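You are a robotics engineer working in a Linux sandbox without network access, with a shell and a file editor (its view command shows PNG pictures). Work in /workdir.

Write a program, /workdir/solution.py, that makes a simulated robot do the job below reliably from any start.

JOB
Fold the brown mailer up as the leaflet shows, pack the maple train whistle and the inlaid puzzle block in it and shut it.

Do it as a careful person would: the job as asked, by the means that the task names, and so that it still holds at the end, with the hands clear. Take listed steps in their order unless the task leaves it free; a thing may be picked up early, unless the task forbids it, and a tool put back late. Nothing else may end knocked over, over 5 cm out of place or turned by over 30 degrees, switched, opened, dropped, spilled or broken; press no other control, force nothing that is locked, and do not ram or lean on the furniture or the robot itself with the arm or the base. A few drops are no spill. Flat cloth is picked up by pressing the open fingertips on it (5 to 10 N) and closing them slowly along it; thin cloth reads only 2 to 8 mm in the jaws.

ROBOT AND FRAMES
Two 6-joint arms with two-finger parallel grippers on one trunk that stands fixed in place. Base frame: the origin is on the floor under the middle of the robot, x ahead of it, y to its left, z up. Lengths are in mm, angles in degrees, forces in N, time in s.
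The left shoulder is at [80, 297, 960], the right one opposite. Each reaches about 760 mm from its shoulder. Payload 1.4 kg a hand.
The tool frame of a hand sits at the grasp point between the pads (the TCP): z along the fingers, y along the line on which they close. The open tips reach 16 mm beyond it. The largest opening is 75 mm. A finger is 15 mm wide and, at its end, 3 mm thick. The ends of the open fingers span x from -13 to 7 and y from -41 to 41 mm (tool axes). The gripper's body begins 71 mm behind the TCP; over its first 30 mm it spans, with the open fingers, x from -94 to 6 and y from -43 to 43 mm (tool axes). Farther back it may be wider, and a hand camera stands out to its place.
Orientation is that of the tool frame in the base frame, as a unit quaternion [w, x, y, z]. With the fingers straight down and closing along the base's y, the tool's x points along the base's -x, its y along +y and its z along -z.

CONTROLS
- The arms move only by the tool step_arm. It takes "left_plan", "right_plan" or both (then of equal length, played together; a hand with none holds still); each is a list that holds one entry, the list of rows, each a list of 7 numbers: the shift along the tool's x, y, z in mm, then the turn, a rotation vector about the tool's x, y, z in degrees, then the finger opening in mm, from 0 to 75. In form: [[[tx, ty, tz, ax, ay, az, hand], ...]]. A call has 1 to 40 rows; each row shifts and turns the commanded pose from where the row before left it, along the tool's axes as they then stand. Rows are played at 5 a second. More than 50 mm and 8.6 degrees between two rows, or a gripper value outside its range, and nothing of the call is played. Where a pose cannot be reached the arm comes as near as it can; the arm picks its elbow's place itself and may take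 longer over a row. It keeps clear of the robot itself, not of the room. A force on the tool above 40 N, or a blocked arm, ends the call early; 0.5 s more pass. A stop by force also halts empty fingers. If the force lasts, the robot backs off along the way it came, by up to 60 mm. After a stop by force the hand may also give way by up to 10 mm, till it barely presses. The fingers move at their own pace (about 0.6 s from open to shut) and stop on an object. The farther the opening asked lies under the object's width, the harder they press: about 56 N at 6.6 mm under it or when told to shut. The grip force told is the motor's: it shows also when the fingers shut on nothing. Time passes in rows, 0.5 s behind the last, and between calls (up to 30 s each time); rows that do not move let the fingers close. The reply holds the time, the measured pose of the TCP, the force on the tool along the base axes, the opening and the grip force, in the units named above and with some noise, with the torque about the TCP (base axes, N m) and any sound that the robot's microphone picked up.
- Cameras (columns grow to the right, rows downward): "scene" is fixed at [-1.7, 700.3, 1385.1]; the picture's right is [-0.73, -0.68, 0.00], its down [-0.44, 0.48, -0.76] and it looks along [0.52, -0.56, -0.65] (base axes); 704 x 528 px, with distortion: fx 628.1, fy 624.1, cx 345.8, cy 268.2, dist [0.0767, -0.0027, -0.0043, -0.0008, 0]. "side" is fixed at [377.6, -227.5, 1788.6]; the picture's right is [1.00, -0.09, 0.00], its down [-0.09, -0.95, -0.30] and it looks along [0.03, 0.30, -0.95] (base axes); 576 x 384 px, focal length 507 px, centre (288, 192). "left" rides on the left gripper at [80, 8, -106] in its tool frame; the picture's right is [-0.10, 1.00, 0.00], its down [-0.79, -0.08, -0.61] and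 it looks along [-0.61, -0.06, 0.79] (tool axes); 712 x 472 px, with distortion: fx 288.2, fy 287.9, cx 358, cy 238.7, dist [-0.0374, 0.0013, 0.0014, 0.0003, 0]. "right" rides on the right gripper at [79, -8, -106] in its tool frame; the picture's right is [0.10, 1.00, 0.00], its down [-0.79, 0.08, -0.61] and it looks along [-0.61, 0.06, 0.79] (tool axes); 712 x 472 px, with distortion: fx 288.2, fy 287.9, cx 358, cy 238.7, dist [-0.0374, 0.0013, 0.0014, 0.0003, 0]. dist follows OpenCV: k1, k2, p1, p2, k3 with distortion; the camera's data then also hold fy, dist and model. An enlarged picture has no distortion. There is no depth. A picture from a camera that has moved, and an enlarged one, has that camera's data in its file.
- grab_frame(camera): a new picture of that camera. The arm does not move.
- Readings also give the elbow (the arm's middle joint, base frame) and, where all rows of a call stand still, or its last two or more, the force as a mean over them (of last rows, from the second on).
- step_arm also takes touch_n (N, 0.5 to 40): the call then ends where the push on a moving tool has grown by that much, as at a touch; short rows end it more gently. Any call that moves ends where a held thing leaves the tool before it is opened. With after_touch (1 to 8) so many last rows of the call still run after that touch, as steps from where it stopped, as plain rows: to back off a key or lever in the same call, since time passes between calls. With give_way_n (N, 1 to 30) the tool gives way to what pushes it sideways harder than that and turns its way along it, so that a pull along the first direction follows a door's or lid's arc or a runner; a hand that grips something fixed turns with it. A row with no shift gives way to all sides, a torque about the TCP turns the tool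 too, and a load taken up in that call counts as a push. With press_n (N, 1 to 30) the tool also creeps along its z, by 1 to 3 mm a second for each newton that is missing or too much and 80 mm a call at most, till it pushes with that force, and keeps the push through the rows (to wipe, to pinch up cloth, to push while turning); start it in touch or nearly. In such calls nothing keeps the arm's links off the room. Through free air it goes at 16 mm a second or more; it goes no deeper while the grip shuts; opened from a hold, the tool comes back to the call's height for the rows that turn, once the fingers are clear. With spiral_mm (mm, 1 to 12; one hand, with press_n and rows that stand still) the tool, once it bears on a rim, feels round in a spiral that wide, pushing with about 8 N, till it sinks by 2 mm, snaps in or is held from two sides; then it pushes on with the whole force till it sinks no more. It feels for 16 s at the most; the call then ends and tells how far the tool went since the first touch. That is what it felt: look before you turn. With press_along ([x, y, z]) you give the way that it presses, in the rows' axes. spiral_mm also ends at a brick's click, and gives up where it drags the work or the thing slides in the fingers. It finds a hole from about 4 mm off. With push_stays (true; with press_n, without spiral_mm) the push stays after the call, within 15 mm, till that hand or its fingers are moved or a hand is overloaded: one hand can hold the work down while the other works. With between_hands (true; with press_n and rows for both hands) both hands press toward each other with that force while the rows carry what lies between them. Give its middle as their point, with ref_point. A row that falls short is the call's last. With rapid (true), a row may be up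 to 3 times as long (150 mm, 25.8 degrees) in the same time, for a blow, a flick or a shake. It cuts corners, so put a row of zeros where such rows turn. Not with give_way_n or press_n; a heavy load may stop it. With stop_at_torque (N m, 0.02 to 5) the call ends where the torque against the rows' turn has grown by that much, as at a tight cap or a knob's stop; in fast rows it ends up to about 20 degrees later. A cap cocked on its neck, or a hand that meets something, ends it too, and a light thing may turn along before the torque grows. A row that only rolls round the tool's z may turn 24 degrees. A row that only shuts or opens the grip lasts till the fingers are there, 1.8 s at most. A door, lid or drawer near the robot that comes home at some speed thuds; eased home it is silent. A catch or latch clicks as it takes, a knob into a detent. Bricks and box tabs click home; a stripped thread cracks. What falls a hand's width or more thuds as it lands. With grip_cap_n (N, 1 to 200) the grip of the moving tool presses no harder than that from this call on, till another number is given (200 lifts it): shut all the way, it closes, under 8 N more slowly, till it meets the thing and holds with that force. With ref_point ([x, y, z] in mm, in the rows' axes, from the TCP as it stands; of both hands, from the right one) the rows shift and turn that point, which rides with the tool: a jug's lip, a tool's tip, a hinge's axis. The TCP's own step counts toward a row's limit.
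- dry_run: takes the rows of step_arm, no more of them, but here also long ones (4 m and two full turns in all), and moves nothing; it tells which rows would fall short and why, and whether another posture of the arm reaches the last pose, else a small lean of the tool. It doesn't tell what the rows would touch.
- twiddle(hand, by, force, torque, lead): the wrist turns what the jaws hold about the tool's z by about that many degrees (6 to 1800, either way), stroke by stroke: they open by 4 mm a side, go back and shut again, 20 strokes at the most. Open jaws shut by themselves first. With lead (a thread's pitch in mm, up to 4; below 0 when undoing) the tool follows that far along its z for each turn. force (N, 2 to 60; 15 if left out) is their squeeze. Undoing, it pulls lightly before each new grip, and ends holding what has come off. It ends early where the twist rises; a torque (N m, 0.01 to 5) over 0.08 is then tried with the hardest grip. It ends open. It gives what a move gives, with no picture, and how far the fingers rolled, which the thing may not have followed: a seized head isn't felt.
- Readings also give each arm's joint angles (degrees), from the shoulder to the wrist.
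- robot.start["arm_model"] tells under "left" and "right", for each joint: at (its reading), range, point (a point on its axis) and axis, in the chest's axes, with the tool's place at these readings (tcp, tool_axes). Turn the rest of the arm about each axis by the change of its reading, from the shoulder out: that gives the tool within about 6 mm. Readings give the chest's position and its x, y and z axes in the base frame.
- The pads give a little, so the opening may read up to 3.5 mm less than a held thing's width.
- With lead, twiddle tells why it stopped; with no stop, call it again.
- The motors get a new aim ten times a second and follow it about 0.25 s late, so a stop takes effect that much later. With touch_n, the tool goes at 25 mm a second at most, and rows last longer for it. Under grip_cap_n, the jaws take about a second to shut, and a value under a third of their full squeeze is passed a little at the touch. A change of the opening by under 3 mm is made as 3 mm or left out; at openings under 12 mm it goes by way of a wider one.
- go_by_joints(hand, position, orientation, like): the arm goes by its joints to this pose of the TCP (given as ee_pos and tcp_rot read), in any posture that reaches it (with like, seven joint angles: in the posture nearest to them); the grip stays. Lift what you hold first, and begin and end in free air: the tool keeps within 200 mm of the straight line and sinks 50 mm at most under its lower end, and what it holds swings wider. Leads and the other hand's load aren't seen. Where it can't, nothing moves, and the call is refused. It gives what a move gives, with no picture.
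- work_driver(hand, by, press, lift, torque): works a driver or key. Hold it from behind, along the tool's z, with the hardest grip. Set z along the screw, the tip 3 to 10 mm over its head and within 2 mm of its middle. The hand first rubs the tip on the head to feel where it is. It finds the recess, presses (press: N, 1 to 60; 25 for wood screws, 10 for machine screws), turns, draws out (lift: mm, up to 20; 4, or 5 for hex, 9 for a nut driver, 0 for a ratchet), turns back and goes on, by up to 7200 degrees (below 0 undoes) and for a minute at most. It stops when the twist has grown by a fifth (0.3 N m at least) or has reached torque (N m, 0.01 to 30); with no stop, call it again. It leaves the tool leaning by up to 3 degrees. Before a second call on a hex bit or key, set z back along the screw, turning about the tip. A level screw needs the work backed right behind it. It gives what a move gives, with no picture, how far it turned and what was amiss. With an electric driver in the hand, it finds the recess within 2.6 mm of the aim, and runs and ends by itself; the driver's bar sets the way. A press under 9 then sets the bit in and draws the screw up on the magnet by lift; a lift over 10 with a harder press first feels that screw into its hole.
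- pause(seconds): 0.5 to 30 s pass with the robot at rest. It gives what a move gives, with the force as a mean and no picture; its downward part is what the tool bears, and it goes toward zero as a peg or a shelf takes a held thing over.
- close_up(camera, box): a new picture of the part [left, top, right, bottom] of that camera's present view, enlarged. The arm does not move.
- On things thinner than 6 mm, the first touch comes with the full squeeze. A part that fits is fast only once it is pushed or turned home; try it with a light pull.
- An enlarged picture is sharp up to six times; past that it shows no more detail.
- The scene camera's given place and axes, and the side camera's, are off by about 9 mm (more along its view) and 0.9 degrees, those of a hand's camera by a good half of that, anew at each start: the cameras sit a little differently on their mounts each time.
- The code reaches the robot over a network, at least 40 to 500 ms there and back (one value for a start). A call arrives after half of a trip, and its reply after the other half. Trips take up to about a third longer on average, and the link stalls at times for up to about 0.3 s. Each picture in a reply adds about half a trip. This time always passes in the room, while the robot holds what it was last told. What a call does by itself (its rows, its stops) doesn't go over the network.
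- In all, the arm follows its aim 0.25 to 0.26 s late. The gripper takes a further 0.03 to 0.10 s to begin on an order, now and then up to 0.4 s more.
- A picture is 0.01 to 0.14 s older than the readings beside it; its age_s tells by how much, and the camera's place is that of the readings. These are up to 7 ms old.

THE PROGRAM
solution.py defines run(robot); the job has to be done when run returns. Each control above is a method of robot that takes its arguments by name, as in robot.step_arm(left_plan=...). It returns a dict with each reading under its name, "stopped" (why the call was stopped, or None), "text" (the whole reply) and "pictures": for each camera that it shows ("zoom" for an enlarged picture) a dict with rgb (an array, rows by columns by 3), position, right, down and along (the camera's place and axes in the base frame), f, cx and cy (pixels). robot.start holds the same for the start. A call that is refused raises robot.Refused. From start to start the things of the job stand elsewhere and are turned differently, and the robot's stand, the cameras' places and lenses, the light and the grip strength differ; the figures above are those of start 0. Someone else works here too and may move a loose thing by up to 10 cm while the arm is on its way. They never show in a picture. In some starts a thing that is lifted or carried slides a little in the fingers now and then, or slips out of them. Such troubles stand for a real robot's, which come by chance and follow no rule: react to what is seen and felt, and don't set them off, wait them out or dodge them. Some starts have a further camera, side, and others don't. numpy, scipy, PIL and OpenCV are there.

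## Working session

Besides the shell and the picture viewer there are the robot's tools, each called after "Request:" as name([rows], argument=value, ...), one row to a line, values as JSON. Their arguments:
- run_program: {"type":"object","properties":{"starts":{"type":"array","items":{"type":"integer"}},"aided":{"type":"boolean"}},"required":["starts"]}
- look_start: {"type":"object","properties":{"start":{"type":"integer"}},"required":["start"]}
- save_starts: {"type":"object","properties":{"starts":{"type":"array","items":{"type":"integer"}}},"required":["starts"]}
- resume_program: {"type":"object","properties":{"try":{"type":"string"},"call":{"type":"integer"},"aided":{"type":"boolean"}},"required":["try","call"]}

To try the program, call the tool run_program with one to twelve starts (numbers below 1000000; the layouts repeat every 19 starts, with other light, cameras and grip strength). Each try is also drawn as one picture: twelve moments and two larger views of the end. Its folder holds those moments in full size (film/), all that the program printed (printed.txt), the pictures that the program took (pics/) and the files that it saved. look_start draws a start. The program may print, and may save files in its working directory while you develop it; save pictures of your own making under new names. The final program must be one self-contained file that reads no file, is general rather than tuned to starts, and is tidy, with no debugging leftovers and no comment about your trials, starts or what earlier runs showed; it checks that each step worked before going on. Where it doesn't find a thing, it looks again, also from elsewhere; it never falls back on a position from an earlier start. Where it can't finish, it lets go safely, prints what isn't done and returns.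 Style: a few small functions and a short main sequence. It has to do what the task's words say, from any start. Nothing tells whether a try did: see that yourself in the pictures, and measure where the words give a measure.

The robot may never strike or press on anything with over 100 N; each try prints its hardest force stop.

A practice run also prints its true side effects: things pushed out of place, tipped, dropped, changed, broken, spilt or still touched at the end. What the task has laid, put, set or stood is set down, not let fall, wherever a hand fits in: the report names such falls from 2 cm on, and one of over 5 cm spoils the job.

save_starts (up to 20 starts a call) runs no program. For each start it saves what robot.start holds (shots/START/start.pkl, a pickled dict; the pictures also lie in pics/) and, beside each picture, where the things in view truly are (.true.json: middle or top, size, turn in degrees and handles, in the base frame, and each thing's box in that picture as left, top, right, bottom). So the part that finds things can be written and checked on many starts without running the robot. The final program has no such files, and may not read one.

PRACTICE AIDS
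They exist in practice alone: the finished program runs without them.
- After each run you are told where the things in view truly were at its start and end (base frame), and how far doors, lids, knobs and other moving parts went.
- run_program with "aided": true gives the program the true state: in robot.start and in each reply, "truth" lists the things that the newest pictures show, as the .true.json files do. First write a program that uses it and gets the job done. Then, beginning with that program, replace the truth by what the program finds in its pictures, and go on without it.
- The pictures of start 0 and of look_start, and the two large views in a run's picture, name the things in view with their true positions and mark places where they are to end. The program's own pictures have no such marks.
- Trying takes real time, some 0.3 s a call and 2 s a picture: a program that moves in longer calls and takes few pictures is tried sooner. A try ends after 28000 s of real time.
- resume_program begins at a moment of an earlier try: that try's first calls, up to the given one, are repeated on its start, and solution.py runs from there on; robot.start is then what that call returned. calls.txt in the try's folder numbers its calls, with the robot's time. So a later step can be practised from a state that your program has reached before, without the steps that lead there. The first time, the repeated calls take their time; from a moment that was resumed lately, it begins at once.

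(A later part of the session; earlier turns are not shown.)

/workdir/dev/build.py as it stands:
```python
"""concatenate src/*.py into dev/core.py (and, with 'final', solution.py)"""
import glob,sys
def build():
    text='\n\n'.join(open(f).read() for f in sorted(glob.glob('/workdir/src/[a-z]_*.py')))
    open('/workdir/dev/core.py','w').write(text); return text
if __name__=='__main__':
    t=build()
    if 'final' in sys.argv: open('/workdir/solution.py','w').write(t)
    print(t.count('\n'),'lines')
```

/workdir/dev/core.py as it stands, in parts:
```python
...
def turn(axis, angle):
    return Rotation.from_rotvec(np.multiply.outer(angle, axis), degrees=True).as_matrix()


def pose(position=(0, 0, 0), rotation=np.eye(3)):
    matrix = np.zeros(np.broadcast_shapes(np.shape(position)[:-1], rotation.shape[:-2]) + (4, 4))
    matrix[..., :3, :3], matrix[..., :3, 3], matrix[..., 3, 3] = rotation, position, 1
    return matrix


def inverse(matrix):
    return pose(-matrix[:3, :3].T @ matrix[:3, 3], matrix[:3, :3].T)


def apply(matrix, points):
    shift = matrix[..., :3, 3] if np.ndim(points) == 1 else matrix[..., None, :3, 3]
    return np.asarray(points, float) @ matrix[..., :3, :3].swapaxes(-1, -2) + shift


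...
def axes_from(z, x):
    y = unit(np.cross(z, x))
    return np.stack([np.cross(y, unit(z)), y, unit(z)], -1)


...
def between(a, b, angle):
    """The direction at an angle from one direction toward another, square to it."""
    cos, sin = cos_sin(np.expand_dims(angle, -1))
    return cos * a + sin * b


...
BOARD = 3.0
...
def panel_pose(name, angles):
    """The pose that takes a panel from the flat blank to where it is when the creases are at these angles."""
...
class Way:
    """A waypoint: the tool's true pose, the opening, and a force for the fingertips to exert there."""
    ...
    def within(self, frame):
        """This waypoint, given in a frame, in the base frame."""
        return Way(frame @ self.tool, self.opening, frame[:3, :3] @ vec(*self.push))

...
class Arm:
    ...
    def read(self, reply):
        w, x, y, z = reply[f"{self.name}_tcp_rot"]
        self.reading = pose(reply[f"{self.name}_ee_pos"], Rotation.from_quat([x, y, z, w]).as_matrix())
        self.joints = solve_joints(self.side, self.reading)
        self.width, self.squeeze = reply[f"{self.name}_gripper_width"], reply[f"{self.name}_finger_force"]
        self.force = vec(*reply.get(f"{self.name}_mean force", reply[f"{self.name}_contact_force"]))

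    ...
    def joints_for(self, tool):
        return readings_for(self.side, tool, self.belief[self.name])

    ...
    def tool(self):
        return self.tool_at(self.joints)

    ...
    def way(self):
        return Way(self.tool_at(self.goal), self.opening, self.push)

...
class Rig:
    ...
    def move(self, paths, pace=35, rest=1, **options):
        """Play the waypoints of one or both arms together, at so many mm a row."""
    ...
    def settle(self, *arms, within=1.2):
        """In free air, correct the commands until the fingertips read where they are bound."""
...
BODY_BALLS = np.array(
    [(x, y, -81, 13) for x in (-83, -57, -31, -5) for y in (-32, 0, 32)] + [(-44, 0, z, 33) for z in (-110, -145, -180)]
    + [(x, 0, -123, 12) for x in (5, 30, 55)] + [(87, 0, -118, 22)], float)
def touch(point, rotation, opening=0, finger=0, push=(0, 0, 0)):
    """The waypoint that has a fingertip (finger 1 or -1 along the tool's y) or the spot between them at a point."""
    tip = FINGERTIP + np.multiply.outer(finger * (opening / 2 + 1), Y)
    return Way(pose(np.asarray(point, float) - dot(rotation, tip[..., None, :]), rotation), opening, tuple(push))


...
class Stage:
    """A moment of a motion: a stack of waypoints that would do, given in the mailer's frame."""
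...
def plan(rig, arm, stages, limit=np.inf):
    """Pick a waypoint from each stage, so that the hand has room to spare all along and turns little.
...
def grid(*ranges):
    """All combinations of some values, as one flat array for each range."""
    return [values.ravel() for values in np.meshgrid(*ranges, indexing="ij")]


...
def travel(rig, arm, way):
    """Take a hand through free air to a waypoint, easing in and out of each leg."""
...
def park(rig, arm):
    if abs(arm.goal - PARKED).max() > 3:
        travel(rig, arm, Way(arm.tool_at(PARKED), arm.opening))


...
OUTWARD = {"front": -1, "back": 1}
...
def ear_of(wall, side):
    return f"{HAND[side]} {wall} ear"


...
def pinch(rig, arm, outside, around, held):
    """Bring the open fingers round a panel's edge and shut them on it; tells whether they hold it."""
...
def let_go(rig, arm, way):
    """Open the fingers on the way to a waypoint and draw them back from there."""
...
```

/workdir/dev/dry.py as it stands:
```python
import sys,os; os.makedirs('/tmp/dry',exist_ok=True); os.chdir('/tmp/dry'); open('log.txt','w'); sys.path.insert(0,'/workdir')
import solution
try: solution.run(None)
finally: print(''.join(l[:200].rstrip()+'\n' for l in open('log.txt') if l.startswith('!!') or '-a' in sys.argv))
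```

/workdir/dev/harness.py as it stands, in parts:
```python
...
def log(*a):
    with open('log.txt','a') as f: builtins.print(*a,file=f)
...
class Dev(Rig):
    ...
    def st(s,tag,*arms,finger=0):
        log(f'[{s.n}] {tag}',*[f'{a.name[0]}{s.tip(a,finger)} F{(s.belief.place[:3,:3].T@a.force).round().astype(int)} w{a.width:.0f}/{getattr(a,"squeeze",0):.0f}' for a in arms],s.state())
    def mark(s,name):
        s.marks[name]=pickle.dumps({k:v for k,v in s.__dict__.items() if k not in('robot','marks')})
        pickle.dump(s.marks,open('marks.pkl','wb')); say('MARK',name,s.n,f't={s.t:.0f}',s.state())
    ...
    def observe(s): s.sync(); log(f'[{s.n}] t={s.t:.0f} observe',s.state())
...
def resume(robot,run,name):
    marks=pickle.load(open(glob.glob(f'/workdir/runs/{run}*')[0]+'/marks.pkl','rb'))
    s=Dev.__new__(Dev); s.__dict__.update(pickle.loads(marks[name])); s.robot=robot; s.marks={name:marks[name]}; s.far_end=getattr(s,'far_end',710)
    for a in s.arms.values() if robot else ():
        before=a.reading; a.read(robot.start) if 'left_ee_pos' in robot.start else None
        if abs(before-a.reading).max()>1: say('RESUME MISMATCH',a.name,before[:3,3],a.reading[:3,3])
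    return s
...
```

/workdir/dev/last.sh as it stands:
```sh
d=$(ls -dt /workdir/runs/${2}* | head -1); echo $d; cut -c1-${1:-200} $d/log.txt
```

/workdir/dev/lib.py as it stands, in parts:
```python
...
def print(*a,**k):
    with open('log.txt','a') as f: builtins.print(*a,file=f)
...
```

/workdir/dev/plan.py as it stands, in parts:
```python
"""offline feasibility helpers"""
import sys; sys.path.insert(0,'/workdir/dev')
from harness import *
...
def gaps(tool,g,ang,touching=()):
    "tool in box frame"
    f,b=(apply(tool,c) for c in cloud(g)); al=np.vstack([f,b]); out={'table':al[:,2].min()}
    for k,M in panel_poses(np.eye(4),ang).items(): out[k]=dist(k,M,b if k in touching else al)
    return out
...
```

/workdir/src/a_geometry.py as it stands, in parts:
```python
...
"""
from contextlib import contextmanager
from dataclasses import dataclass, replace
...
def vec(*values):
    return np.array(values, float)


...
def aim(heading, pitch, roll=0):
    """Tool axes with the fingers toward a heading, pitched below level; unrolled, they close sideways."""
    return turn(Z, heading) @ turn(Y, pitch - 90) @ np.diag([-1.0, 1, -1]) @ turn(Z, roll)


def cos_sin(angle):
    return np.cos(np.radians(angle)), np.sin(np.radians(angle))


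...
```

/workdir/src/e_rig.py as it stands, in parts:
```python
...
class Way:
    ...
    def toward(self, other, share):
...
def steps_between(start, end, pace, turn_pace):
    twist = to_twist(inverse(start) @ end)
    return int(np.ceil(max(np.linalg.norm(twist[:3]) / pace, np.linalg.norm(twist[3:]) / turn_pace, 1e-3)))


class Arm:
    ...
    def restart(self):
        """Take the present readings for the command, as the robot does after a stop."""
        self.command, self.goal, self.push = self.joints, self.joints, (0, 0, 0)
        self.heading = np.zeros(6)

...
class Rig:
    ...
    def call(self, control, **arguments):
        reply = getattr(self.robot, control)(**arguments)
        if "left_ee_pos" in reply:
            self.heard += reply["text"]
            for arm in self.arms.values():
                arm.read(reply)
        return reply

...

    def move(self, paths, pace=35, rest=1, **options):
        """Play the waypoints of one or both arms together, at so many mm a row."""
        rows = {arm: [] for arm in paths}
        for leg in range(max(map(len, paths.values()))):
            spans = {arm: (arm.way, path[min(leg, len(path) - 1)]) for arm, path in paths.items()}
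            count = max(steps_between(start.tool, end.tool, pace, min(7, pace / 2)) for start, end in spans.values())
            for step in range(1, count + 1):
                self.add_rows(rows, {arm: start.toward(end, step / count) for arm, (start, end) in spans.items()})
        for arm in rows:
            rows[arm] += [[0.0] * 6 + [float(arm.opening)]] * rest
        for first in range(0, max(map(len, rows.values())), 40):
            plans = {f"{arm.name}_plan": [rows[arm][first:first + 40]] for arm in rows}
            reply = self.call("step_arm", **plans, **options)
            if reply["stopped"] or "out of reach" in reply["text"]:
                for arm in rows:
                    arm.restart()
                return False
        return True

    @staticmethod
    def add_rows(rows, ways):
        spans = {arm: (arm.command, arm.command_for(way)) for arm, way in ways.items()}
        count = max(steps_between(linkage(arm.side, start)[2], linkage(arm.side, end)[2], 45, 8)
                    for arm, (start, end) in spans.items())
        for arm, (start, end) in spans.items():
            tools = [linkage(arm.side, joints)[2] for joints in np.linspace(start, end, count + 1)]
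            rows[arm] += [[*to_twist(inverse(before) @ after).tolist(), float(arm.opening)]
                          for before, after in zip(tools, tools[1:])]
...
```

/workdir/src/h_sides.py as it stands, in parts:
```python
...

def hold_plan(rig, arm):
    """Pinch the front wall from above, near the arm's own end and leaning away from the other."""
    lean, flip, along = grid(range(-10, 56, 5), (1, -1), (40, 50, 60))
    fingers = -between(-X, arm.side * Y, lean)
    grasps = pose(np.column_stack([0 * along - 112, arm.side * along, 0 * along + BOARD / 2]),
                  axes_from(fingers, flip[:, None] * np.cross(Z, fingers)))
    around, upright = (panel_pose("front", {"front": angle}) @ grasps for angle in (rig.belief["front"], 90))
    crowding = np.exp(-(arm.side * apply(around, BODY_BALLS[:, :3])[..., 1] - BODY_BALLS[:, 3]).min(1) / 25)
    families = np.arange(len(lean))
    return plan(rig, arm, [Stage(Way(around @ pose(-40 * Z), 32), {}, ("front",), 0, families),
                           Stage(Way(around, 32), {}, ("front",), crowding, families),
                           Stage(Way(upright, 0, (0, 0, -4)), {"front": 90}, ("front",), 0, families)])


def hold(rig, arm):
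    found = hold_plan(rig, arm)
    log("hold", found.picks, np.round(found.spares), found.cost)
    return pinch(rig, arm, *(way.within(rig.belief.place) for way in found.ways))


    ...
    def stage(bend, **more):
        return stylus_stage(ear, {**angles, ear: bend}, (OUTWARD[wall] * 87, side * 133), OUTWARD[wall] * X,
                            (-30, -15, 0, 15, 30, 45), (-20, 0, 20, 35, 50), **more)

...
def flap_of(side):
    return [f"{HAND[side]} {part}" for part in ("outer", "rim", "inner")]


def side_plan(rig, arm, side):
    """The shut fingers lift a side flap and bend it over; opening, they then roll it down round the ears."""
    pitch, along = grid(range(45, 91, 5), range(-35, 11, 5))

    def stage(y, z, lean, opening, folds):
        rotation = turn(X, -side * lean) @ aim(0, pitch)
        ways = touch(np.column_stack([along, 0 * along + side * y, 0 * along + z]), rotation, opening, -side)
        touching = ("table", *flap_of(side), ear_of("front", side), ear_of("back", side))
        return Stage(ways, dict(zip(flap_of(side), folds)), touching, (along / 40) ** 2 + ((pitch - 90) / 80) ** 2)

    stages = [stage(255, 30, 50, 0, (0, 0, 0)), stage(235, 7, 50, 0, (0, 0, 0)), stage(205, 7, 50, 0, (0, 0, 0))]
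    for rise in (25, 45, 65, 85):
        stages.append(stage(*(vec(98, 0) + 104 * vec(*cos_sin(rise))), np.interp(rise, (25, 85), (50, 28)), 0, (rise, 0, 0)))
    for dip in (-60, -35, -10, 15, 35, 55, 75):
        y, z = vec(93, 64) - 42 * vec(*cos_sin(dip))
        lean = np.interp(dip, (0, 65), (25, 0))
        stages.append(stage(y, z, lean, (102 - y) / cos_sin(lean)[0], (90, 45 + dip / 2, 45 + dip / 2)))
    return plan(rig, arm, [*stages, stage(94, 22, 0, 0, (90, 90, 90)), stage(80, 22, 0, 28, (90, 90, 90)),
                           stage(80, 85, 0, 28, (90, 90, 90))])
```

```bash
cd /workdir; python3 - <<'EOF'
p='src/h_sides.py'; s=open(p).read()
a=s.index('def hold_plan('); b=s.index('def hold(')
s=s[:a]+'''def grasps_at(x, y, fingers, flip):
    """Poses in the flat blank's frame with the board between the pads."""
    x, y, z = np.broadcast_arrays(x, y, np.full(len(flip), BOARD / 2))
    return pose(np.column_stack([x, y, z]), axes_from(fingers, flip[:, None] * np.cross(Z, fingers)))


def grip_plan(rig, arm, name, grasps, goals, costs=0):
    """Pinch a panel in one of some ways and take it through some sets of crease angles."""
    angles, families = rig.belief.angles, np.arange(len(grasps))
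    around = panel_pose(name, angles) @ grasps
    return plan(rig, arm, [Stage(Way(around @ pose(-40 * Z), 32), {}, (name,), 0, families),
                           Stage(Way(around, 32), {}, (name,), costs, families),
                           *(Stage(Way(panel_pose(name, {**angles, **goal}) @ grasps, 0), goal, (name,), 0, families)
                             for goal in goals)])


def hold_plan(rig, arm):
    """Pinch the front wall from above, near the arm's own end and leaning away from the other."""
    lean, flip, along = grid(range(-10, 56, 5), (1, -1), (40, 50, 60))
    grasps = grasps_at(-105, arm.side * along, -between(-X, arm.side * Y, lean), flip)
    body = apply(panel_pose("front", {"front": 90}) @ grasps, BODY_BALLS[:, :3])
    crowding = np.exp(-(arm.side * body[..., 1] - BODY_BALLS[:, 3]).min(1) / 25)
    return grip_plan(rig, arm, "front", grasps, [{"front": 87}], crowding)


def set_ear(rig, arm, wall, side):
    """Pinch a folded ear from above and bring it, and its wall, square."""
    ear = ear_of(wall, side)
    slant, flip = grid(range(0, 61, 5), (1, -1))
    grasps = grasps_at(OUTWARD[wall] * 99, side * 130, -between(OUTWARD[wall] * X, side * Y, slant), flip)
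    found = grip_plan(rig, arm, ear, grasps, [{}, {wall: 92, ear: 90}, {wall: 86, ear: 90}])
    log("set", found.picks[0], np.round(found.spares), found.cost)
    outside, around, held, beyond, square = (way.within(rig.belief.place) for way in found.ways)
    if pinch(rig, arm, outside, around, held):
        rig.move({arm: [beyond]}, pace=6, rest=8)
        rig.st("beyond", arm)
        rig.move({arm: [square]}, pace=3)
    let_go(rig, arm, arm.way)


'''+s[b:]
s=s.replace('''    return pinch(rig, arm, *(way.within(rig.belief.place) for way in found.ways))''','''    outside, around, held = (way.within(rig.belief.place) for way in found.ways)
    return pinch(rig, arm, outside, around, replace(held, push=(0, 0, -4)))''')
s=s.replace("stage(235, 7, 50, 0, (0, 0, 0)), stage(205, 7, 50, 0, (0, 0, 0))","stage(238, 13, 50, 0, (0, 0, 0)), stage(208, 13, 50, 0, (0, 0, 0))")
open(p,'w').write(s)
EOF
cd dev; python3 build.py; cd ..; cat > solution.py <<'EOF'
import sys; sys.path.insert(0,'/workdir/dev')
from plan import *
def run(robot):
    rig=resume(robot,'040','ears'); L,R=rig.left,rig.right
    park(rig,R); let_go(rig,L,L.way); park(rig,L)
    side=1
    W,H=rig.arms[side],rig.arms[-side]
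    rig.observe(); hold(rig,H); rig.observe(); rig.mark('held')
    set_ear(rig,W,'back',side); rig.observe(); rig.mark('set')
    P=rig.belief.place; held=H.way
    found=side_plan(rig,W,side); ways=[w.within(P) for w in found.ways]
    travel(rig,W,ways[0]); rig.settle(W)
    tilt=P@pose((0,-side*150,0),turn(X,side*7))@pose((0,side*150,0))@inverse(P)
    rig.move({H:[replace(held.within(tilt),push=(0,0,0))]},pace=4); rig.st('tilted',H)
    rig.move({W:ways[1:3]},pace=10); rig.st('under',W)
    rig.move({W:[ways[3]],H:[held]},pace=6); rig.st('up',W,H)
    for i,w in enumerate(ways[4:-2]):
        rig.move({W:[w]},pace=10,rest=2); rig.st(f'w{i+4}',W,finger=-side)
    rig.move({W:[ways[-3]]},rest=4); rig.st('shut',W,H)
    rig.move({W:ways[-2:]},pace=10); rig.st('out',W)
    rig.mark('side')
EOF
python3 dev/dry.py -a | grep -E '^(set|hold|!!)'
```

```text
1117 lines
hold [np.int64(75), np.int64(75), np.int64(75)] [16. 12. 10.] 0.3239521704878585
set 21 [36.  7.  8.  3.  8.] 1.6077161717904207
```

Request:
resume_program(try="040_start9", call=202, aided=true)

```text
start 9: the program ran to its end; ended at 773 s after 36 calls; force stops 0; side effects: toy mailer front is still touched; toy mailer left inner is still touched; picture: runs/044_start9/film.png
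truly, at the start (base frame, mm): brown mailer middle [409.0, 166.0, 741.0], turned -82.0 degrees; maple train whistle middle [441.0, -247.0, 752.0], turned -82.0 degrees; brown mailer inside top [413.0, 167.0, 743.0], turned -82.0 degrees; inlaid puzzle block middle [528.0, -239.0, 752.0], turned -89.0 degrees; brown mailer front wall middle [322.0, 154.0, 741.0], turned to 0.0 degrees (shut 90.0, open 0.0); brown mailer right front ear middle [340.0, 34.0, 741.0], turned to -0.0 degrees (shut 90.0, open 0.0); brown mailer left front ear middle [305.0, 274.0, 741.0], turned to -0.0 degrees (shut 90.0, open 0.0); brown mailer right outer wall middle [427.0, 40.0, 741.0], turned to -0.0 degrees (shut 90.0, open 0.0); brown mailer right wall top middle [432.0, 7.0, 741.0], turned to 0.0 degrees (shut 90.0, open 0.0); brown mailer left outer wall middle [390.0, 293.0, 741.0], turned to -0.0 degrees (shut 90.0, open 0.0); brown mailer back wall middle [497.0, 179.0, 741.0], turned to -0.0 degrees (shut 90.0, open 0.0); brown mailer right inner wall middle [437.0, -25.0, 741.0], turned to 0.0 degrees (shut 90.0, open 0.0); brown mailer left wall top middle [386.0, 326.0, 741.0], turned to 0.0 degrees (shut 90.0, open 0.0); brown mailer right back ear middle [513.0, 59.0, 741.0], turned to 0.0 degrees (shut 90.0, open 0.0); brown mailer left inner wall middle [381.0, 357.0, 741.0], turned to 0.0 degrees (shut 90.0, open 0.0); brown mailer left back ear middle [478.0, 299.0, 741.0], turned to 0.0 degrees (shut 90.0, open 0.0)
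truly, at the end (base frame, mm): brown mailer middle [421.0, 185.0, 741.0], turned -77.0 degrees; maple train whistle middle [441.0, -247.0, 752.0], turned -82.0 degrees; brown mailer inside top [425.0, 186.0, 743.0], turned -77.0 degrees; inlaid puzzle block middle [528.0, -239.0, 752.0], turned -89.0 degrees; brown mailer left inner wall middle [403.0, 262.0, 777.0], turned to 77.6 degrees (shut 90.0, open 0.0); brown mailer left wall top middle [399.0, 279.0, 801.0], turned to 75.7 degrees (shut 90.0, open 0.0); brown mailer left outer wall middle [398.0, 281.0, 771.0], turned to 88.0 degrees (shut 90.0, open 0.0); brown mailer left front ear middle [367.0, 270.0, 770.0], turned to 89.4 degrees (shut 90.0, open 0.0); brown mailer left back ear middle [434.0, 286.0, 772.0], turned to 89.2 degrees (shut 90.0, open 0.0); brown mailer front wall middle [363.0, 171.0, 771.0], turned to 88.6 degrees (shut 90.0, open 0.0); brown mailer right front ear middle [411.0, 79.0, 770.0], turned to 78.6 degrees (shut 90.0, open 0.0); brown mailer left lid wing middle [465.0, 307.0, 858.0], turned to 0.1 degrees (shut 90.0, open 0.0); brown mailer right outer wall middle [451.0, 60.0, 742.0], turned to 0.8 degrees (shut 90.0, open 0.0); brown mailer back wall middle [482.0, 199.0, 771.0], turned to 84.1 degrees (shut 90.0, open 0.0); brown mailer lid middle [490.0, 201.0, 857.0], turned to -0.1 degrees (shut 90.0, open 0.0); brown mailer right back ear middle [510.0, 81.0, 770.0], turned to -0.6 degrees (shut 90.0, open 0.0)
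truly, parts that move: brown mailer front wall turns from 90 (shut) to 0 (open) degrees: 0 at the start, 0 to 90.2 on the way, 88.6 at the end; brown mailer right front ear turns from 90 (shut) to 0 (open) degrees: -0 at the start, -0 to 78.6 on the way, 78.6 at the end; brown mailer left front ear turns from 90 (shut) to 0 (open) degrees: -0 at the start, -0 to 91.2 on the way, 89.4 at the end; brown mailer right outer wall turns from 90 (shut) to 0 (open) degrees: -0 at the start, -0 to 2.3 on the way, 0.8 at the end; brown mailer right wall top turns from 90 (shut) to 0 (open) degrees: 0 at the start, 0 to 2.6 on the way, 1.2 at the end; brown mailer left outer wall turns from 90 (shut) to 0 (open) degrees: -0 at the start, -0 to 90.5 on the way, 88 at the end; brown mailer back wall turns from 90 (shut) to 0 (open) degrees: -0 at the start, -0 to 91.9 on the way, 84.1 at the end; brown mailer right inner wall turns from 90 (shut) to 0 (open) degrees: 0 at the start, -0.1 to 2 on the way, 2 at the end
MARK held 212 t=717 F=88 B=71 Lf=91 Lb=90 Rf=79 Rb=-1 | [417. 187.  14.] z742 t0
MARK set 219 t=736 F=88 B=84 Lf=91 Lb=90 Rf=79 Rb=-1 | [419. 187.  14.] z741 t0
MARK side 238 t=773 F=89 B=84 LO=88 LT=76 LI=78 Lf=89 Lb=89 RO=1 RT=1 RI=2 Rf=79 Rb=-1 | [421. 185.  13.] z741 t0
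```

```bash
cd /workdir; sh dev/last.sh 190 | tail -n +7
```

```text
[209] come r[-61.2 -61.5  64.4] F[-1 -1  1] w32/0 F=86 B=70 Lf=91 Lb=90 Rf=79 Rb=-1 | [423. 189.  14.] z741 t0
[211] around r[-64.5 -32.4  33.6] F[-3 -1  1] w32/0 F=86 B=70 Lf=91 Lb=90 Rf=79 Rb=-1 | [423. 189.  14.] z741 t0
[212] shut r[-66. -36.  24.] F[-1 -1  3] w2/53 F=88 B=71 Lf=91 Lb=90 Rf=79 Rb=-1 | [417. 187.  14.] z742 t0
[212] t=717 observe F=88 B=71 Lf=91 Lb=90 Rf=79 Rb=-1 | [417. 187.  14.] z742 t0
MARK held 212 t=717 F=88 B=71 Lf=91 Lb=90 Rf=79 Rb=-1 | [417. 187.  14.] z742 t0
set 21 [34.  7.  8.  2.  8.] 1.7008686303677074
[213] come l[22.7 94.9 70.4] F[0 0 1] w32/0 F=88 B=71 Lf=91 Lb=90 Rf=79 Rb=-1 | [417. 187.  14.] z741 t0
[214] around l[40.  96.  34.5] F[-3  0  1] w32/0 F=88 B=71 Lf=91 Lb=90 Rf=79 Rb=-1 | [417. 187.  14.] z741 t0
[215] shut l[42.4 95.8 35.4] F[-2  1  1] w2/53 F=88 B=71 Lf=91 Lb=91 Rf=79 Rb=-1 | [418. 187.  14.] z742 t0
[216] beyond l[32.4 94.3 27. ] F[1 0 2] w2/53 F=88 B=92 Lf=91 Lb=90 Rf=79 Rb=-1 | [419. 187.  14.] z741 t0
[219] away l[ 4.6 94.5 64.7] F[ 2  1 -1] w32/0 F=88 B=84 Lf=91 Lb=90 Rf=79 Rb=-1 | [419. 187.  14.] z741 t0
[219] t=736 observe F=88 B=84 Lf=91 Lb=90 Rf=79 Rb=-1 | [419. 187.  14.] z741 t0
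MARK set 219 t=736 F=88 B=84 Lf=91 Lb=90 Rf=79 Rb=-1 | [419. 187.  14.] z741 t0
[220] come l[  0.9 259.2  30.8] F[0 0 1] w0/40 F=88 B=84 Lf=91 Lb=90 Rf=79 Rb=-1 | [419. 187.  14.] z741 t0
[223] tilted r[-58.1 -39.2  42.4] F[ 3  2 -1] w2/53 F=86 B=83 Lf=91 Lb=90 RO=2 RT=3 RI=2 Rf=79 Rb=-1 | [419. 187.  14.] z761 t7
[224] under l[ -0.  208.2  11.1] F[ 0  1 -1] w0/40 F=86 B=83 Lf=91 Lb=90 RO=2 RT=3 RI=2 Rf=79 Rb=-1 | [419. 187.  14.] z761 t8
[225] up l[  0.4 194.3  40. ] F[ 2  3 -2] w0/40 r[-60.4 -36.5  24.6] F[-2 -2  3] w2/53 F=89 B=82 LO=18 LT=8 LI=8 Lf=91 Lb=90 RO=1 RT=1 RI=2 Rf=79 Rb=-1 | [420. 185.  14.] z742 t1
[226] w4 l[  0.7 172.3  70.6] F[ 2  2 -1] w0/40 F=89 B=82 LO=37 LT=9 LI=8 Lf=91 Lb=90 RO=1 RT=1 RI=2 Rf=79 Rb=-1 | [420. 185.  14.] z742 t0
[227] w5 l[  2.3 144.1  92.3] F[ 3  2 -1] w0/39 F=89 B=82 LO=58 LT=8 LI=6 Lf=91 Lb=90 RO=1 RT=1 RI=2 Rf=79 Rb=-1 | [420. 185.  14.] z742 t0
[228] w6 l[  1.7 107.8 103.9] F[ 3  2 -1] w0/40 F=89 B=82 LO=80 LT=7 LI=6 Lf=91 Lb=90 RO=1 RT=1 RI=2 Rf=79 Rb=-1 | [420. 185.  14.] z742 t0
[229] w7 l[ -0.   75.5 103.2] F[2 3 1] w33/0 F=89 B=82 LO=90 LT=18 LI=13 Lf=91 Lb=90 RO=1 RT=1 RI=2 Rf=79 Rb=-1 | [420. 185.  14.] z742 t0
[230] w8 l[ 0.3 57.5 92.4] F[1 1 2] w48/0 F=89 B=82 LO=90 LT=42 LI=14 Lf=91 Lb=91 RO=1 RT=1 RI=2 Rf=79 Rb=-1 | [420. 185.  14.] z741 t0
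[231] w9 l[ 0.1 47.9 78.1] F[0 1 4] w55/0 F=89 B=82 LO=90 LT=61 LI=13 Lf=91 Lb=91 RO=1 RT=1 RI=2 Rf=79 Rb=-1 | [420. 185.  14.] z741 t0
[232] w10 l[ 0.6 48.8 58.7] F[-2  2  4] w52/0 F=89 B=83 LO=90 LT=69 LI=31 Lf=91 Lb=90 RO=1 RT=1 RI=2 Rf=79 Rb=-1 | [421. 185.  13.] z741 t0
[233] w11 l[ 1.9 54.2 46.1] F[-2  1  3] w44/1 F=89 B=84 LO=90 LT=83 LI=35 Lf=91 Lb=90 RO=1 RT=1 RI=2 Rf=79 Rb=-1 | [421. 185.  13.] z741 t0
[234] w12 l[ 2.8 65.  36.5] F[-3  1  3] w32/1 F=89 B=84 LO=90 LT=90 LI=50 Lf=91 Lb=90 RO=1 RT=1 RI=2 Rf=79 Rb=-1 | [421. 185.  13.] z741 t0
[235] w13 l[ 3.1 76.5 31.6] F[-2  2  5] w20/3 F=89 B=85 LO=90 LT=92 LI=69 Lf=91 Lb=90 RO=1 RT=1 RI=2 Rf=79 Rb=-1 | [421. 185.  13.] z741 t0
[236] w14 l[ 3.5 78.9 31.4] F[-3  3 10] w17/52 F=89 B=84 LO=90 LT=85 LI=78 Lf=91 Lb=90 RO=1 RT=1 RI=2 Rf=79 Rb=-1 | [421. 185.  13.] z741 t0
[237] shut l[ 3.5 88.5 31.3] F[-3  3  9] w17/53 r[-59.9 -36.7  24.1] F[-2 -2  4] w2/54 F=89 B=84 LO=90 LT=84 LI=81 Lf=91 Lb=90 RO=1 RT=1 RI=2 Rf=79 Rb=-1 | [421. 185.  13.] z741 t0
   >> 238 left hand out of reach, approached as far as the arm can: row 1 (row 1: the arm can't take that pose from this posture; short by 0.0 mm and 3.0 degrees)
[238] out l[ 5.  86.5 32.8] F[-1 -1  1] w28/0 F=89 B=84 LO=88 LT=76 LI=78 Lf=89 Lb=89 RO=1 RT=1 RI=2 Rf=79 Rb=-1 | [421. 185.  13.] z741 t0
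MARK side 238 t=773 F=89 B=84 LO=88 LT=76 LI=78 Lf=89 Lb=89 RO=1 RT=1 RI=2 Rf=79 Rb=-1 | [421. 185.  13.] z741 t0
```

```bash
cd /workdir/dev; python3 -c "
from plan import *
rig=resume(None,'044','set'); W=rig.left
found=side_plan(rig,W,1)
for w in found.ways[-6:]:
    q=W.joints_for(w.within(rig.belief.place).tool); print(q, w.tool[:3,3], rig.gaps(W,w.within(rig.belief.place),12))
rig=resume(None,'044','side'); print(rig.left.joints, rig.left.trim)
import pickle; print([(j['range']) for j in pickle.load(open('/workdir/shots/9/start.pkl','rb'))['arm_model']['left']['joints']] if 0 else pickle.load(open('/workdir/shots/9/start.pkl','rb'))['arm_model']['left'])
"
```

```text
[  1.3  15.7 137.7  -2.1  86.3  21.1] [-7.  84.5 51.1] {'Lf': (7.0, 'f+', [8, 22, 16]), 'Lb': (8.4, 'f+', [-4, 22, 16])}
[  4.9  17.5 135.8   0.3  94.5  21.1] [-7.  87.5 44.5] {'Lf': (7.2, 'f+', [8, 17, 16]), 'Lb': (7.9, 'f+', [-6, 17, 14])}
[  6.   18.9 135.2   0.8  98.3  20.6] [-7.  93.1 39.6] {'Lf': (7.1, 'f+', [8, 10, -13]), 'Lb': (7.0, 'f+', [-18, 10, 0])}
[  5.7  19.  135.4   0.3  98.1  20.3] [-7.  95.  38.2] {'Lf': (-1.5, 'f-', [8, -1, 13]), 'Lb': (-1.0, 'f+', [-18, 0, 0])}
[  5.7  19.  135.4   0.3  98.1  20.3] [-7.  95.  38.2] {'Lf': (11.6, 'f-', [-2, -14, 0])}
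[  5.3   9.3 129.   16.5  98.   20. ] [ -2.   95.  101.2] {}
[  5.5  17.6 134.9  -0.4  96.5  20.9] [ 0.3 -0.3 -0.1  0.2 -0.2  0.3]
{'at': [30.53, 14.71, 0.0, 93.98, 71.04, 89.58, 30.38], 'range': [[-148.0, 173.0], [-88.0, 118.0], [0.0, 0.0], [2.0, 175.0], [-88.0, 88.0], [2.0, 178.0], [-118.0, 118.0]], 'point': [[60.0, 300.0, -40.9], [77.2, 289.8, 0.0], [77.2, 289.8, 0.0], [134.9, 255.8, 255.4], [351.4, 128.1, 233.7], [385.8, 107.9, 159.9], [351.8, 127.6, 124.4]], 'axis': [[0.0, 0.0, -1.0], [0.508, 0.8614, 0.0], [0.0, 0.0, 0.0], [0.508, 0.8614, 0.0], [0.508, 0.8614, 0.0], [0.8614, -0.508, 0.0049], [-0.0005, 0.0088, 1.0]], 'slides': [False, False, False, False, False, False, False], 'tcp': [307.8, 126.6, -6.6], 'tool_axes': [[-1.0, 0.0027, -0.0005], [0.0027, 1.0, -0.0088], [0.0005, -0.0088, -1.0]]}
```

```bash
cd /workdir; python3 - <<'EOF'
p='src/h_sides.py'; s=open(p).read()
a=s.index('def side_plan(')
s=s[:a]+'''def side_plan(rig, arm, side):
    """The shut fingers lift a side flap and bend it over; opening, they then roll it down round the ears."""
    pitch, along = grid(range(45, 91, 5), range(-35, 11, 5))

    def stage(y, z, lean, opening, folds, press=0):
        tips = np.column_stack([along, 0 * along + side * y, 0 * along + z])
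        ways = touch(tips, turn(X, -side * lean) @ aim(0, pitch), opening, -side, (0, 0, -press))
        touching = ("table", "floor", *flap_of(side), ear_of("front", side), ear_of("back", side))
        return Stage(ways, dict(zip(flap_of(side), folds)), touching, (along / 40) ** 2 + ((pitch - 90) / 80) ** 2)

    stages = [stage(y, z, 50, 0, (0, 0, 0)) for y, z in ((255, 30), (238, 13), (208, 13))]
    for rise in (25, 45, 65, 85):
        stages.append(stage(*(vec(98, 0) + 104 * vec(*cos_sin(rise))), np.interp(rise, (25, 85), (50, 28)), 0, (rise, 0, 0)))
    for dip in (-60, -35, -10, 15, 35, 52, 66):
        y, z = vec(92, 63) - np.interp(dip, (-10, 66), (42, 59)) * vec(*cos_sin(dip))
        lean = np.interp(dip, (0, 60), (25, 0))
        stages.append(stage(y, z, lean, (102 - y) / cos_sin(lean)[0], (90, 45 + dip / 2, 45 + dip / 2), 2 * (dip > -20)))
    return plan(rig, arm, [*stages, stage(94, 8, 0, 0, (90, 90, 90)), stage(80, 10, 0, 28, (90, 90, 90)),
                           stage(80, 85, 0, 28, (90, 90, 90))])
'''
open(p,'w').write(s)
p='src/e_rig.py'; s=open(p).read()
a=s.index('    def move('); b=s.index('    @staticmethod')
s=s[:a]+'''    def move(self, paths, pace=35, rest=1, again=2, **options):
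        """Play the waypoints of one or both arms together, at so many mm a row; go on after a stop that has passed."""
        rows, legs = {arm: [] for arm in paths}, []
        for leg in range(max(map(len, paths.values()))):
            spans = {arm: (arm.way, path[min(leg, len(path) - 1)]) for arm, path in paths.items()}
            count = max(steps_between(start.tool, end.tool, pace, min(7, pace / 2)) for start, end in spans.values())
            for step in range(1, count + 1):
                self.add_rows(rows, {arm: start.toward(end, step / count) for arm, (start, end) in spans.items()})
            legs += [leg] * (max(map(len, rows.values())) - len(legs))
        for arm in rows:
            rows[arm] += [[0.0] * 6 + [float(arm.opening)]] * rest
        for first in range(0, len(legs) + rest, 40):
            reply = self.call("step_arm", **{f"{arm.name}_plan": [rows[arm][first:first + 40]] for arm in rows}, **options)
            if reply["stopped"] or "out of reach" in reply["text"]:
                for arm in rows:
                    arm.restart()
                if not again or max(np.linalg.norm(arm.force) for arm in rows) > 20:
                    return False
                row = re.search(r"row (\\d+)", reply["text"])
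                leg = legs[min(first + (int(row[1]) - 1 if row else 0), len(legs) - 1)]
                left = {arm: path[min(leg, len(path) - 1):] for arm, path in paths.items()}
                return self.move(left, min(pace, 15), rest, again - 1, **options)
        return True

'''+s[b:]
open(p,'w').write(s)
p='src/a_geometry.py'; s=open(p).read()
s=s.replace('from contextlib import','import re\nfrom contextlib import')
open(p,'w').write(s)
EOF
cd dev; python3 build.py; cd ..; cat > solution.py <<'EOF'
import sys; sys.path.insert(0,'/workdir/dev')
from plan import *
def run(robot):
    rig=resume(robot,'044','set'); L,R=rig.left,rig.right
    side=1
    W,H=rig.arms[side],rig.arms[-side]
    P=rig.belief.place; held=H.way
    found=side_plan(rig,W,side); ways=[w.within(P) for w in found.ways]; log(np.round(found.spares),found.cost)
    travel(rig,W,ways[0]); rig.settle(W)
    tilt=P@pose((0,-side*150,0),turn(X,side*7))@pose((0,side*150,0))@inverse(P)
    rig.move({H:[replace(held.within(tilt),push=(0,0,0))]},pace=4)
    rig.move({W:ways[1:3]},pace=10)
    rig.move({W:[ways[3]],H:[held]},pace=6)
    rig.move({W:ways[4:10]},pace=10)
    for i,w in enumerate(ways[10:-2]):
        rig.move({W:[w]},pace=6,rest=2); rig.st(f'w{i+10}',W,finger=-side)
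    rig.move({W:[ways[-3]]},rest=4); rig.st('shut',W,H)
    rig.move({W:ways[-2:]},pace=10); rig.st('out',W)
    rig.mark('side')
EOF
python3 dev/dry.py
```

```text
1123 lines
MARK side 231 t=736 F=88 B=84 Lf=91 Lb=90 Rf=79 Rb=-1 | [419. 187.  14.] z741 t0
```

Request:
resume_program(try="044_start9", call=219, aided=true)

```text
start 9: the program ran to its end; ended at 772 s after 16 calls; force stops 0; side effects: toy mailer front is still touched; picture: runs/045_start9/film.png
truly, at the start (base frame, mm): brown mailer middle [409.0, 166.0, 741.0], turned -82.0 degrees; maple train whistle middle [441.0, -247.0, 752.0], turned -82.0 degrees; brown mailer inside top [413.0, 167.0, 743.0], turned -82.0 degrees; inlaid puzzle block middle [528.0, -239.0, 752.0], turned -89.0 degrees; brown mailer front wall middle [322.0, 154.0, 741.0], turned to 0.0 degrees (shut 90.0, open 0.0); brown mailer right front ear middle [340.0, 34.0, 741.0], turned to -0.0 degrees (shut 90.0, open 0.0); brown mailer left front ear middle [305.0, 274.0, 741.0], turned to -0.0 degrees (shut 90.0, open 0.0); brown mailer right outer wall middle [427.0, 40.0, 741.0], turned to -0.0 degrees (shut 90.0, open 0.0); brown mailer right wall top middle [432.0, 7.0, 741.0], turned to 0.0 degrees (shut 90.0, open 0.0); brown mailer left outer wall middle [390.0, 293.0, 741.0], turned to -0.0 degrees (shut 90.0, open 0.0); brown mailer back wall middle [497.0, 179.0, 741.0], turned to -0.0 degrees (shut 90.0, open 0.0); brown mailer right inner wall middle [437.0, -25.0, 741.0], turned to 0.0 degrees (shut 90.0, open 0.0); brown mailer left wall top middle [386.0, 326.0, 741.0], turned to 0.0 degrees (shut 90.0, open 0.0); brown mailer right back ear middle [513.0, 59.0, 741.0],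 turned to 0.0 degrees (shut 90.0, open 0.0); brown mailer left inner wall middle [381.0, 357.0, 741.0], turned to 0.0 degrees (shut 90.0, open 0.0); brown mailer left back ear middle [478.0, 299.0, 741.0], turned to 0.0 degrees (shut 90.0, open 0.0)
truly, at the end (base frame, mm): brown mailer middle [417.0, 188.0, 742.0], turned -76.0 degrees; maple train whistle middle [441.0, -247.0, 752.0], turned -82.0 degrees; brown mailer inside top [421.0, 188.0, 743.0], turned -76.0 degrees; inlaid puzzle block middle [528.0, -239.0, 752.0], turned -89.0 degrees; brown mailer left inner wall middle [391.0, 290.0, 803.0], turned to 60.8 degrees (shut 90.0, open 0.0); brown mailer front wall middle [359.0, 173.0, 771.0], turned to 88.3 degrees (shut 90.0, open 0.0); brown mailer right front ear middle [408.0, 82.0, 770.0], turned to 78.6 degrees (shut 90.0, open 0.0); brown mailer left wall top middle [384.0, 318.0, 791.0], turned to 50.3 degrees (shut 90.0, open 0.0); brown mailer left front ear middle [361.0, 272.0, 770.0], turned to 89.5 degrees (shut 90.0, open 0.0); brown mailer left back ear middle [430.0, 289.0, 773.0], turned to 88.6 degrees (shut 90.0, open 0.0); brown mailer left outer wall middle [389.0, 301.0, 765.0], turned to 51.3 degrees (shut 90.0, open 0.0); brown mailer left lid wing middle [465.0, 312.0, 858.0], turned to 0.1 degrees (shut 90.0, open 0.0); brown mailer right outer wall middle [448.0, 63.0, 742.0], turned to 0.6 degrees (shut 90.0, open 0.0); brown mailer lid middle [491.0, 206.0, 857.0], turned to -0.1 degrees (shut 90.0, open 0.0); brown mailer back wall middle [479.0, 203.0, 771.0], turned to 81.3 degrees (shut 90.0, open 0.0); brown mailer right back ear middle [508.0, 86.0, 769.0], turned to -0.7 degrees (shut 90.0, open 0.0)
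truly, parts that move: brown mailer front wall turns from 90 (shut) to 0 (open) degrees: 0 at the start, 0 to 90.2 on the way, 88.3 at the end; brown mailer right front ear turns from 90 (shut) to 0 (open) degrees: -0 at the start, -0 to 78.6 on the way, 78.6 at the end; brown mailer left front ear turns from 90 (shut) to 0 (open) degrees: -0 at the start, -0 to 91.1 on the way, 89.5 at the end; brown mailer right outer wall turns from 90 (shut) to 0 (open) degrees: -0 at the start, -0 to 2.3 on the way, 0.6 at the end; brown mailer right wall top turns from 90 (shut) to 0 (open) degrees: 0 at the start, 0 to 2.5 on the way, 1.2 at the end; brown mailer left outer wall turns from 90 (shut) to 0 (open) degrees: -0 at the start, -0 to 90.4 on the way, 51.3 at the end; brown mailer back wall turns from 90 (shut) to 0 (open) degrees: -0 at the start, -0 to 91.9 on the way, 81.3 at the end; brown mailer right inner wall turns from 90 (shut) to 0 (open) degrees: 0 at the start, -0.1 to 2 on the way, 2 at the end
MARK side 235 t=772 F=88 B=81 LO=51 LT=50 LI=61 Lf=90 Lb=89 RT=1 RI=2 Rf=79 Rb=-1 | [417. 188.  14.] z742 t0
```

```bash
cd /workdir; sh dev/last.sh 190
```

```text
/workdir/runs/045_start9
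[20. 23. 23. 32. 36. 25. 18. 14. 13. 15. 13. 10. 10.  9.  9.  9. 13.] 2.2363194855233015
[220] come l[  1.3 259.3  30.8] F[ 0 -1  1] w0/40 F=88 B=84 Lf=91 Lb=90 Rf=79 Rb=-1 | [419. 187.  14.] z741 t0
[229] w10 l[ 0.1 44.5 55. ] F[-2  2  3] w60/0 F=88 B=83 LO=90 LT=70 LI=34 Lf=91 Lb=90 RO=1 RT=1 RI=2 Rf=79 Rb=-1 | [420. 184.  14.] z741 t0
[230] w11 l[-1.7 45.4 36.4] F[-1  1  2] w53/0 F=88 B=84 LO=90 LT=85 LI=39 Lf=91 Lb=90 RO=1 RT=1 RI=2 Rf=79 Rb=-1 | [420. 184.  14.] z741 t0
[231] w12 l[-2.7 51.9 22.3] F[-2  1  3] w44/1 F=88 B=84 LO=90 LT=91 LI=49 Lf=91 Lb=90 RO=1 RT=1 RI=2 Rf=79 Rb=-1 | [420. 184.  14.] z741 t0
[232] w13 l[-3.4 62.3 11.3] F[-1  0  2] w34/1 F=88 B=85 LO=90 LT=93 LI=62 Lf=91 Lb=90 RO=1 RT=1 RI=2 Rf=79 Rb=-1 | [420. 184.  14.] z741 t0
[233] w14 l[-1.7 87.7 11.3] F[ 1 -1  1] w8/53 F=88 B=84 LO=90 LT=69 LI=111 Lf=90 Lb=90 RO=1 RT=1 RI=2 Rf=79 Rb=-1 | [421. 184.  13.] z742 t0
[234] shut l[-1.8 93.1 11.2] F[ 1 -1  2] w8/53 r[-60.6 -37.4  24. ] F[-2 -2  3] w2/53 F=88 B=84 LO=90 LT=69 LI=111 Lf=90 Lb=90 RO=1 RT=1 RI=2 Rf=79 Rb=-1 | [421. 184.  13.] z742 t0
[235] out l[-1.1 93.7 86.3] F[ 0  0 -2] w29/0 F=88 B=81 LO=51 LT=50 LI=61 Lf=90 Lb=89 RT=1 RI=2 Rf=79 Rb=-1 | [417. 188.  14.] z742 t0
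MARK side 235 t=772 F=88 B=81 LO=51 LT=50 LI=61 Lf=90 Lb=89 RT=1 RI=2 Rf=79 Rb=-1 | [417. 188.  14.] z742 t0
```

```bash
cd /workdir; cat > solution.py <<'EOF'
import sys; sys.path.insert(0,'/workdir/dev')
from plan import *
def run(robot):
    rig=resume(robot,'044','set'); L,R=rig.left,rig.right
    side=1
    W,H=rig.arms[side],rig.arms[-side]
    P=rig.belief.place; held=H.way
    found=side_plan(rig,W,side); ways=[w.within(P) for w in found.ways]; log(np.round(found.spares),found.cost)
    travel(rig,W,ways[0]); rig.settle(W)
    tilt=P@pose((0,-side*150,0),turn(X,side*7))@pose((0,side*150,0))@inverse(P)
    rig.move({H:[replace(held.within(tilt),push=(0,0,0))]},pace=4)
    rig.move({W:ways[1:3]},pace=10)
    rig.move({W:[ways[3]],H:[held]},pace=6)
    rig.move({W:ways[4:10]},pace=10)
    rig.move({W:ways[10:-2]},pace=6,rest=4); rig.st('shut',W,H); rig.mark('shut')
    for cap in (20,10,5):
        rig.move({W:[ways[-3]]},rest=5,grip_cap_n=cap); rig.st(f'cap{cap}',W)
    for f in (4,8,12,16):
        rig.move({W:[replace(ways[-3],push=(0,0,-f))]},rest=4); rig.st(f'press{f}',W)
    rig.move({W:[ways[-3]]},rest=4,grip_cap_n=200)
    rig.move({W:ways[-2:]},pace=10); rig.st('out',W)
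    rig.mark('side')
EOF
python3 dev/dry.py
```

```text
MARK shut 225 t=736 F=88 B=84 Lf=91 Lb=90 Rf=79 Rb=-1 | [419. 187.  14.] z741 t0
MARK side 234 t=736 F=88 B=84 Lf=91 Lb=90 Rf=79 Rb=-1 | [419. 187.  14.] z741 t0
```

Request:
resume_program(try="044_start9", call=219, aided=true)

```text
start 9: the program ran to its end; ended at 779 s after 18 calls; force stops 0; side effects: toy mailer front is still touched; picture: runs/046_start9/film.png
truly, at the start (base frame, mm): brown mailer middle [409.0, 166.0, 741.0], turned -82.0 degrees; maple train whistle middle [441.0, -247.0, 752.0], turned -82.0 degrees; brown mailer inside top [413.0, 167.0, 743.0], turned -82.0 degrees; inlaid puzzle block middle [528.0, -239.0, 752.0], turned -89.0 degrees; brown mailer front wall middle [322.0, 154.0, 741.0], turned to 0.0 degrees (shut 90.0, open 0.0); brown mailer right front ear middle [340.0, 34.0, 741.0], turned to -0.0 degrees (shut 90.0, open 0.0); brown mailer left front ear middle [305.0, 274.0, 741.0], turned to -0.0 degrees (shut 90.0, open 0.0); brown mailer right outer wall middle [427.0, 40.0, 741.0], turned to -0.0 degrees (shut 90.0, open 0.0); brown mailer right wall top middle [432.0, 7.0, 741.0], turned to 0.0 degrees (shut 90.0, open 0.0); brown mailer left outer wall middle [390.0, 293.0, 741.0], turned to -0.0 degrees (shut 90.0, open 0.0); brown mailer back wall middle [497.0, 179.0, 741.0], turned to -0.0 degrees (shut 90.0, open 0.0); brown mailer right inner wall middle [437.0, -25.0, 741.0], turned to 0.0 degrees (shut 90.0, open 0.0); brown mailer left wall top middle [386.0, 326.0, 741.0], turned to 0.0 degrees (shut 90.0, open 0.0); brown mailer right back ear middle [513.0, 59.0, 741.0], turned to 0.0 degrees (shut 90.0, open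 0.0); brown mailer left inner wall middle [381.0, 357.0, 741.0], turned to 0.0 degrees (shut 90.0, open 0.0); brown mailer left back ear middle [478.0, 299.0, 741.0], turned to 0.0 degrees (shut 90.0, open 0.0)
truly, at the end (base frame, mm): brown mailer middle [418.0, 186.0, 742.0], turned -76.0 degrees; maple train whistle middle [441.0, -247.0, 752.0], turned -82.0 degrees; brown mailer inside top [422.0, 187.0, 743.0], turned -76.0 degrees; inlaid puzzle block middle [528.0, -239.0, 752.0], turned -89.0 degrees; brown mailer left inner wall middle [392.0, 291.0, 806.0], turned to 64.8 degrees (shut 90.0, open 0.0); brown mailer front wall middle [360.0, 172.0, 771.0], turned to 88.4 degrees (shut 90.0, open 0.0); brown mailer right front ear middle [409.0, 81.0, 770.0], turned to 78.6 degrees (shut 90.0, open 0.0); brown mailer left wall top middle [385.0, 317.0, 791.0], turned to 40.6 degrees (shut 90.0, open 0.0); brown mailer left front ear middle [362.0, 271.0, 770.0], turned to 89.5 degrees (shut 90.0, open 0.0); brown mailer left back ear middle [431.0, 288.0, 773.0], turned to 88.7 degrees (shut 90.0, open 0.0); brown mailer left outer wall middle [390.0, 300.0, 765.0], turned to 51.4 degrees (shut 90.0, open 0.0); brown mailer left lid wing middle [466.0, 310.0, 858.0], turned to 0.1 degrees (shut 90.0, open 0.0); brown mailer right outer wall middle [449.0, 62.0, 742.0], turned to 0.6 degrees (shut 90.0, open 0.0); brown mailer lid middle [492.0, 205.0, 857.0], turned to -0.1 degrees (shut 90.0, open 0.0); brown mailer back wall middle [479.0, 202.0, 771.0], turned to 81.6 degrees (shut 90.0, open 0.0); brown mailer right wall top middle [457.0, 30.0, 742.0], turned to 1.2 degrees (shut 90.0, open 0.0)
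truly, parts that move: brown mailer front wall turns from 90 (shut) to 0 (open) degrees: 0 at the start, 0 to 89.5 on the way, 88.4 at the end; brown mailer right front ear turns from 90 (shut) to 0 (open) degrees: -0 at the start, -0 to 78.6 on the way, 78.6 at the end; brown mailer left front ear turns from 90 (shut) to 0 (open) degrees: -0 at the start, -0 to 91.1 on the way, 89.5 at the end; brown mailer right outer wall turns from 90 (shut) to 0 (open) degrees: -0 at the start, -0 to 2.3 on the way, 0.6 at the end; brown mailer right wall top turns from 90 (shut) to 0 (open) degrees: 0 at the start, 0 to 2.6 on the way, 1.2 at the end; brown mailer left outer wall turns from 90 (shut) to 0 (open) degrees: -0 at the start, -0 to 90.4 on the way, 51.4 at the end; brown mailer back wall turns from 90 (shut) to 0 (open) degrees: -0 at the start, -0 to 83.6 on the way, 81.6 at the end; brown mailer right inner wall turns from 90 (shut) to 0 (open) degrees: 0 at the start, -0.1 to 2.1 on the way, 2.1 at the end
MARK shut 228 t=763 F=89 B=84 LO=90 LT=70 LI=110 Lf=90 Lb=90 RO=1 RT=1 RI=2 Rf=79 Rb=-1 | [420. 184.  14.] z741 t0
MARK side 237 t=779 F=88 B=82 LO=51 LT=41 LI=65 Lf=90 Lb=89 RT=1 RI=2 Rf=79 Rb=-1 | [418. 186.  14.] z742 t0
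```

```bash
cd /workdir; sh dev/last.sh 190
```

```text
/workdir/runs/046_start9
[20. 23. 23. 32. 36. 25. 18. 14. 13. 15. 13. 10. 10.  9.  9.  9. 13.] 2.2363194855233015
[220] come l[  0.5 259.   30.6] F[ 0 -1  1] w0/40 F=88 B=84 Lf=91 Lb=90 Rf=79 Rb=-1 | [419. 187.  14.] z741 t0
[228] shut l[-3.7 92.9 10.6] F[0 0 1] w8/50 r[-61.2 -37.5  24. ] F[-2 -2  3] w2/53 F=89 B=84 LO=90 LT=70 LI=110 Lf=90 Lb=90 RO=1 RT=1 RI=2 Rf=79 Rb=-1 | [420. 184.  14.] z741 t0
MARK shut 228 t=763 F=89 B=84 LO=90 LT=70 LI=110 Lf=90 Lb=90 RO=1 RT=1 RI=2 Rf=79 Rb=-1 | [420. 184.  14.] z741 t0
[229] cap20 l[-3.6 93.1 10.6] F[ 0 -1  2] w9/23 F=88 B=84 LO=90 LT=70 LI=110 Lf=90 Lb=90 RO=1 RT=1 RI=2 Rf=79 Rb=-1 | [420. 184.  14.] z741 t0
[230] cap10 l[-3.8 92.4 10.6] F[1 0 1] w9/12 F=88 B=84 LO=90 LT=70 LI=110 Lf=90 Lb=90 RO=1 RT=1 RI=2 Rf=79 Rb=-1 | [420. 184.  14.] z741 t0
[231] cap5 l[-3.6 92.7 10.6] F[1 0 2] w9/6 F=88 B=84 LO=90 LT=70 LI=110 Lf=90 Lb=90 RO=1 RT=1 RI=2 Rf=79 Rb=-1 | [420. 184.  14.] z741 t0
[232] press4 l[-4.2 93.  10.1] F[0 0 4] w9/6 F=88 B=84 LO=90 LT=70 LI=110 Lf=90 Lb=90 RO=1 RT=1 RI=2 Rf=79 Rb=-1 | [420. 184.  14.] z741 t0
[233] press8 l[-4.6 93.4  9.5] F[ 1 -1  7] w9/6 F=88 B=84 LO=90 LT=70 LI=110 Lf=90 Lb=90 RO=1 RT=1 RI=2 Rf=79 Rb=-1 | [420. 184.  14.] z741 t0
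[234] press12 l[-5.3 93.4  8.4] F[1 0 9] w9/6 F=88 B=84 LO=90 LT=70 LI=110 Lf=90 Lb=90 RO=1 RT=1 RI=2 Rf=79 Rb=-1 | [420. 184.  14.] z741 t0
[235] press16 l[-7.7 94.1  4.9] F[ 2 -1 10] w9/7 F=88 B=84 LO=90 LT=71 LI=109 Lf=90 Lb=90 RO=1 RT=1 RI=2 Rf=79 Rb=-1 | [420. 184.  14.] z741 t0
[237] out l[-2.5 92.6 84.2] F[ 0  0 -1] w29/0 F=88 B=82 LO=51 LT=41 LI=65 Lf=90 Lb=89 RT=1 RI=2 Rf=79 Rb=-1 | [418. 186.  14.] z742 t0
MARK side 237 t=779 F=88 B=82 LO=51 LT=41 LI=65 Lf=90 Lb=89 RT=1 RI=2 Rf=79 Rb=-1 | [418. 186.  14.] z742 t0
```

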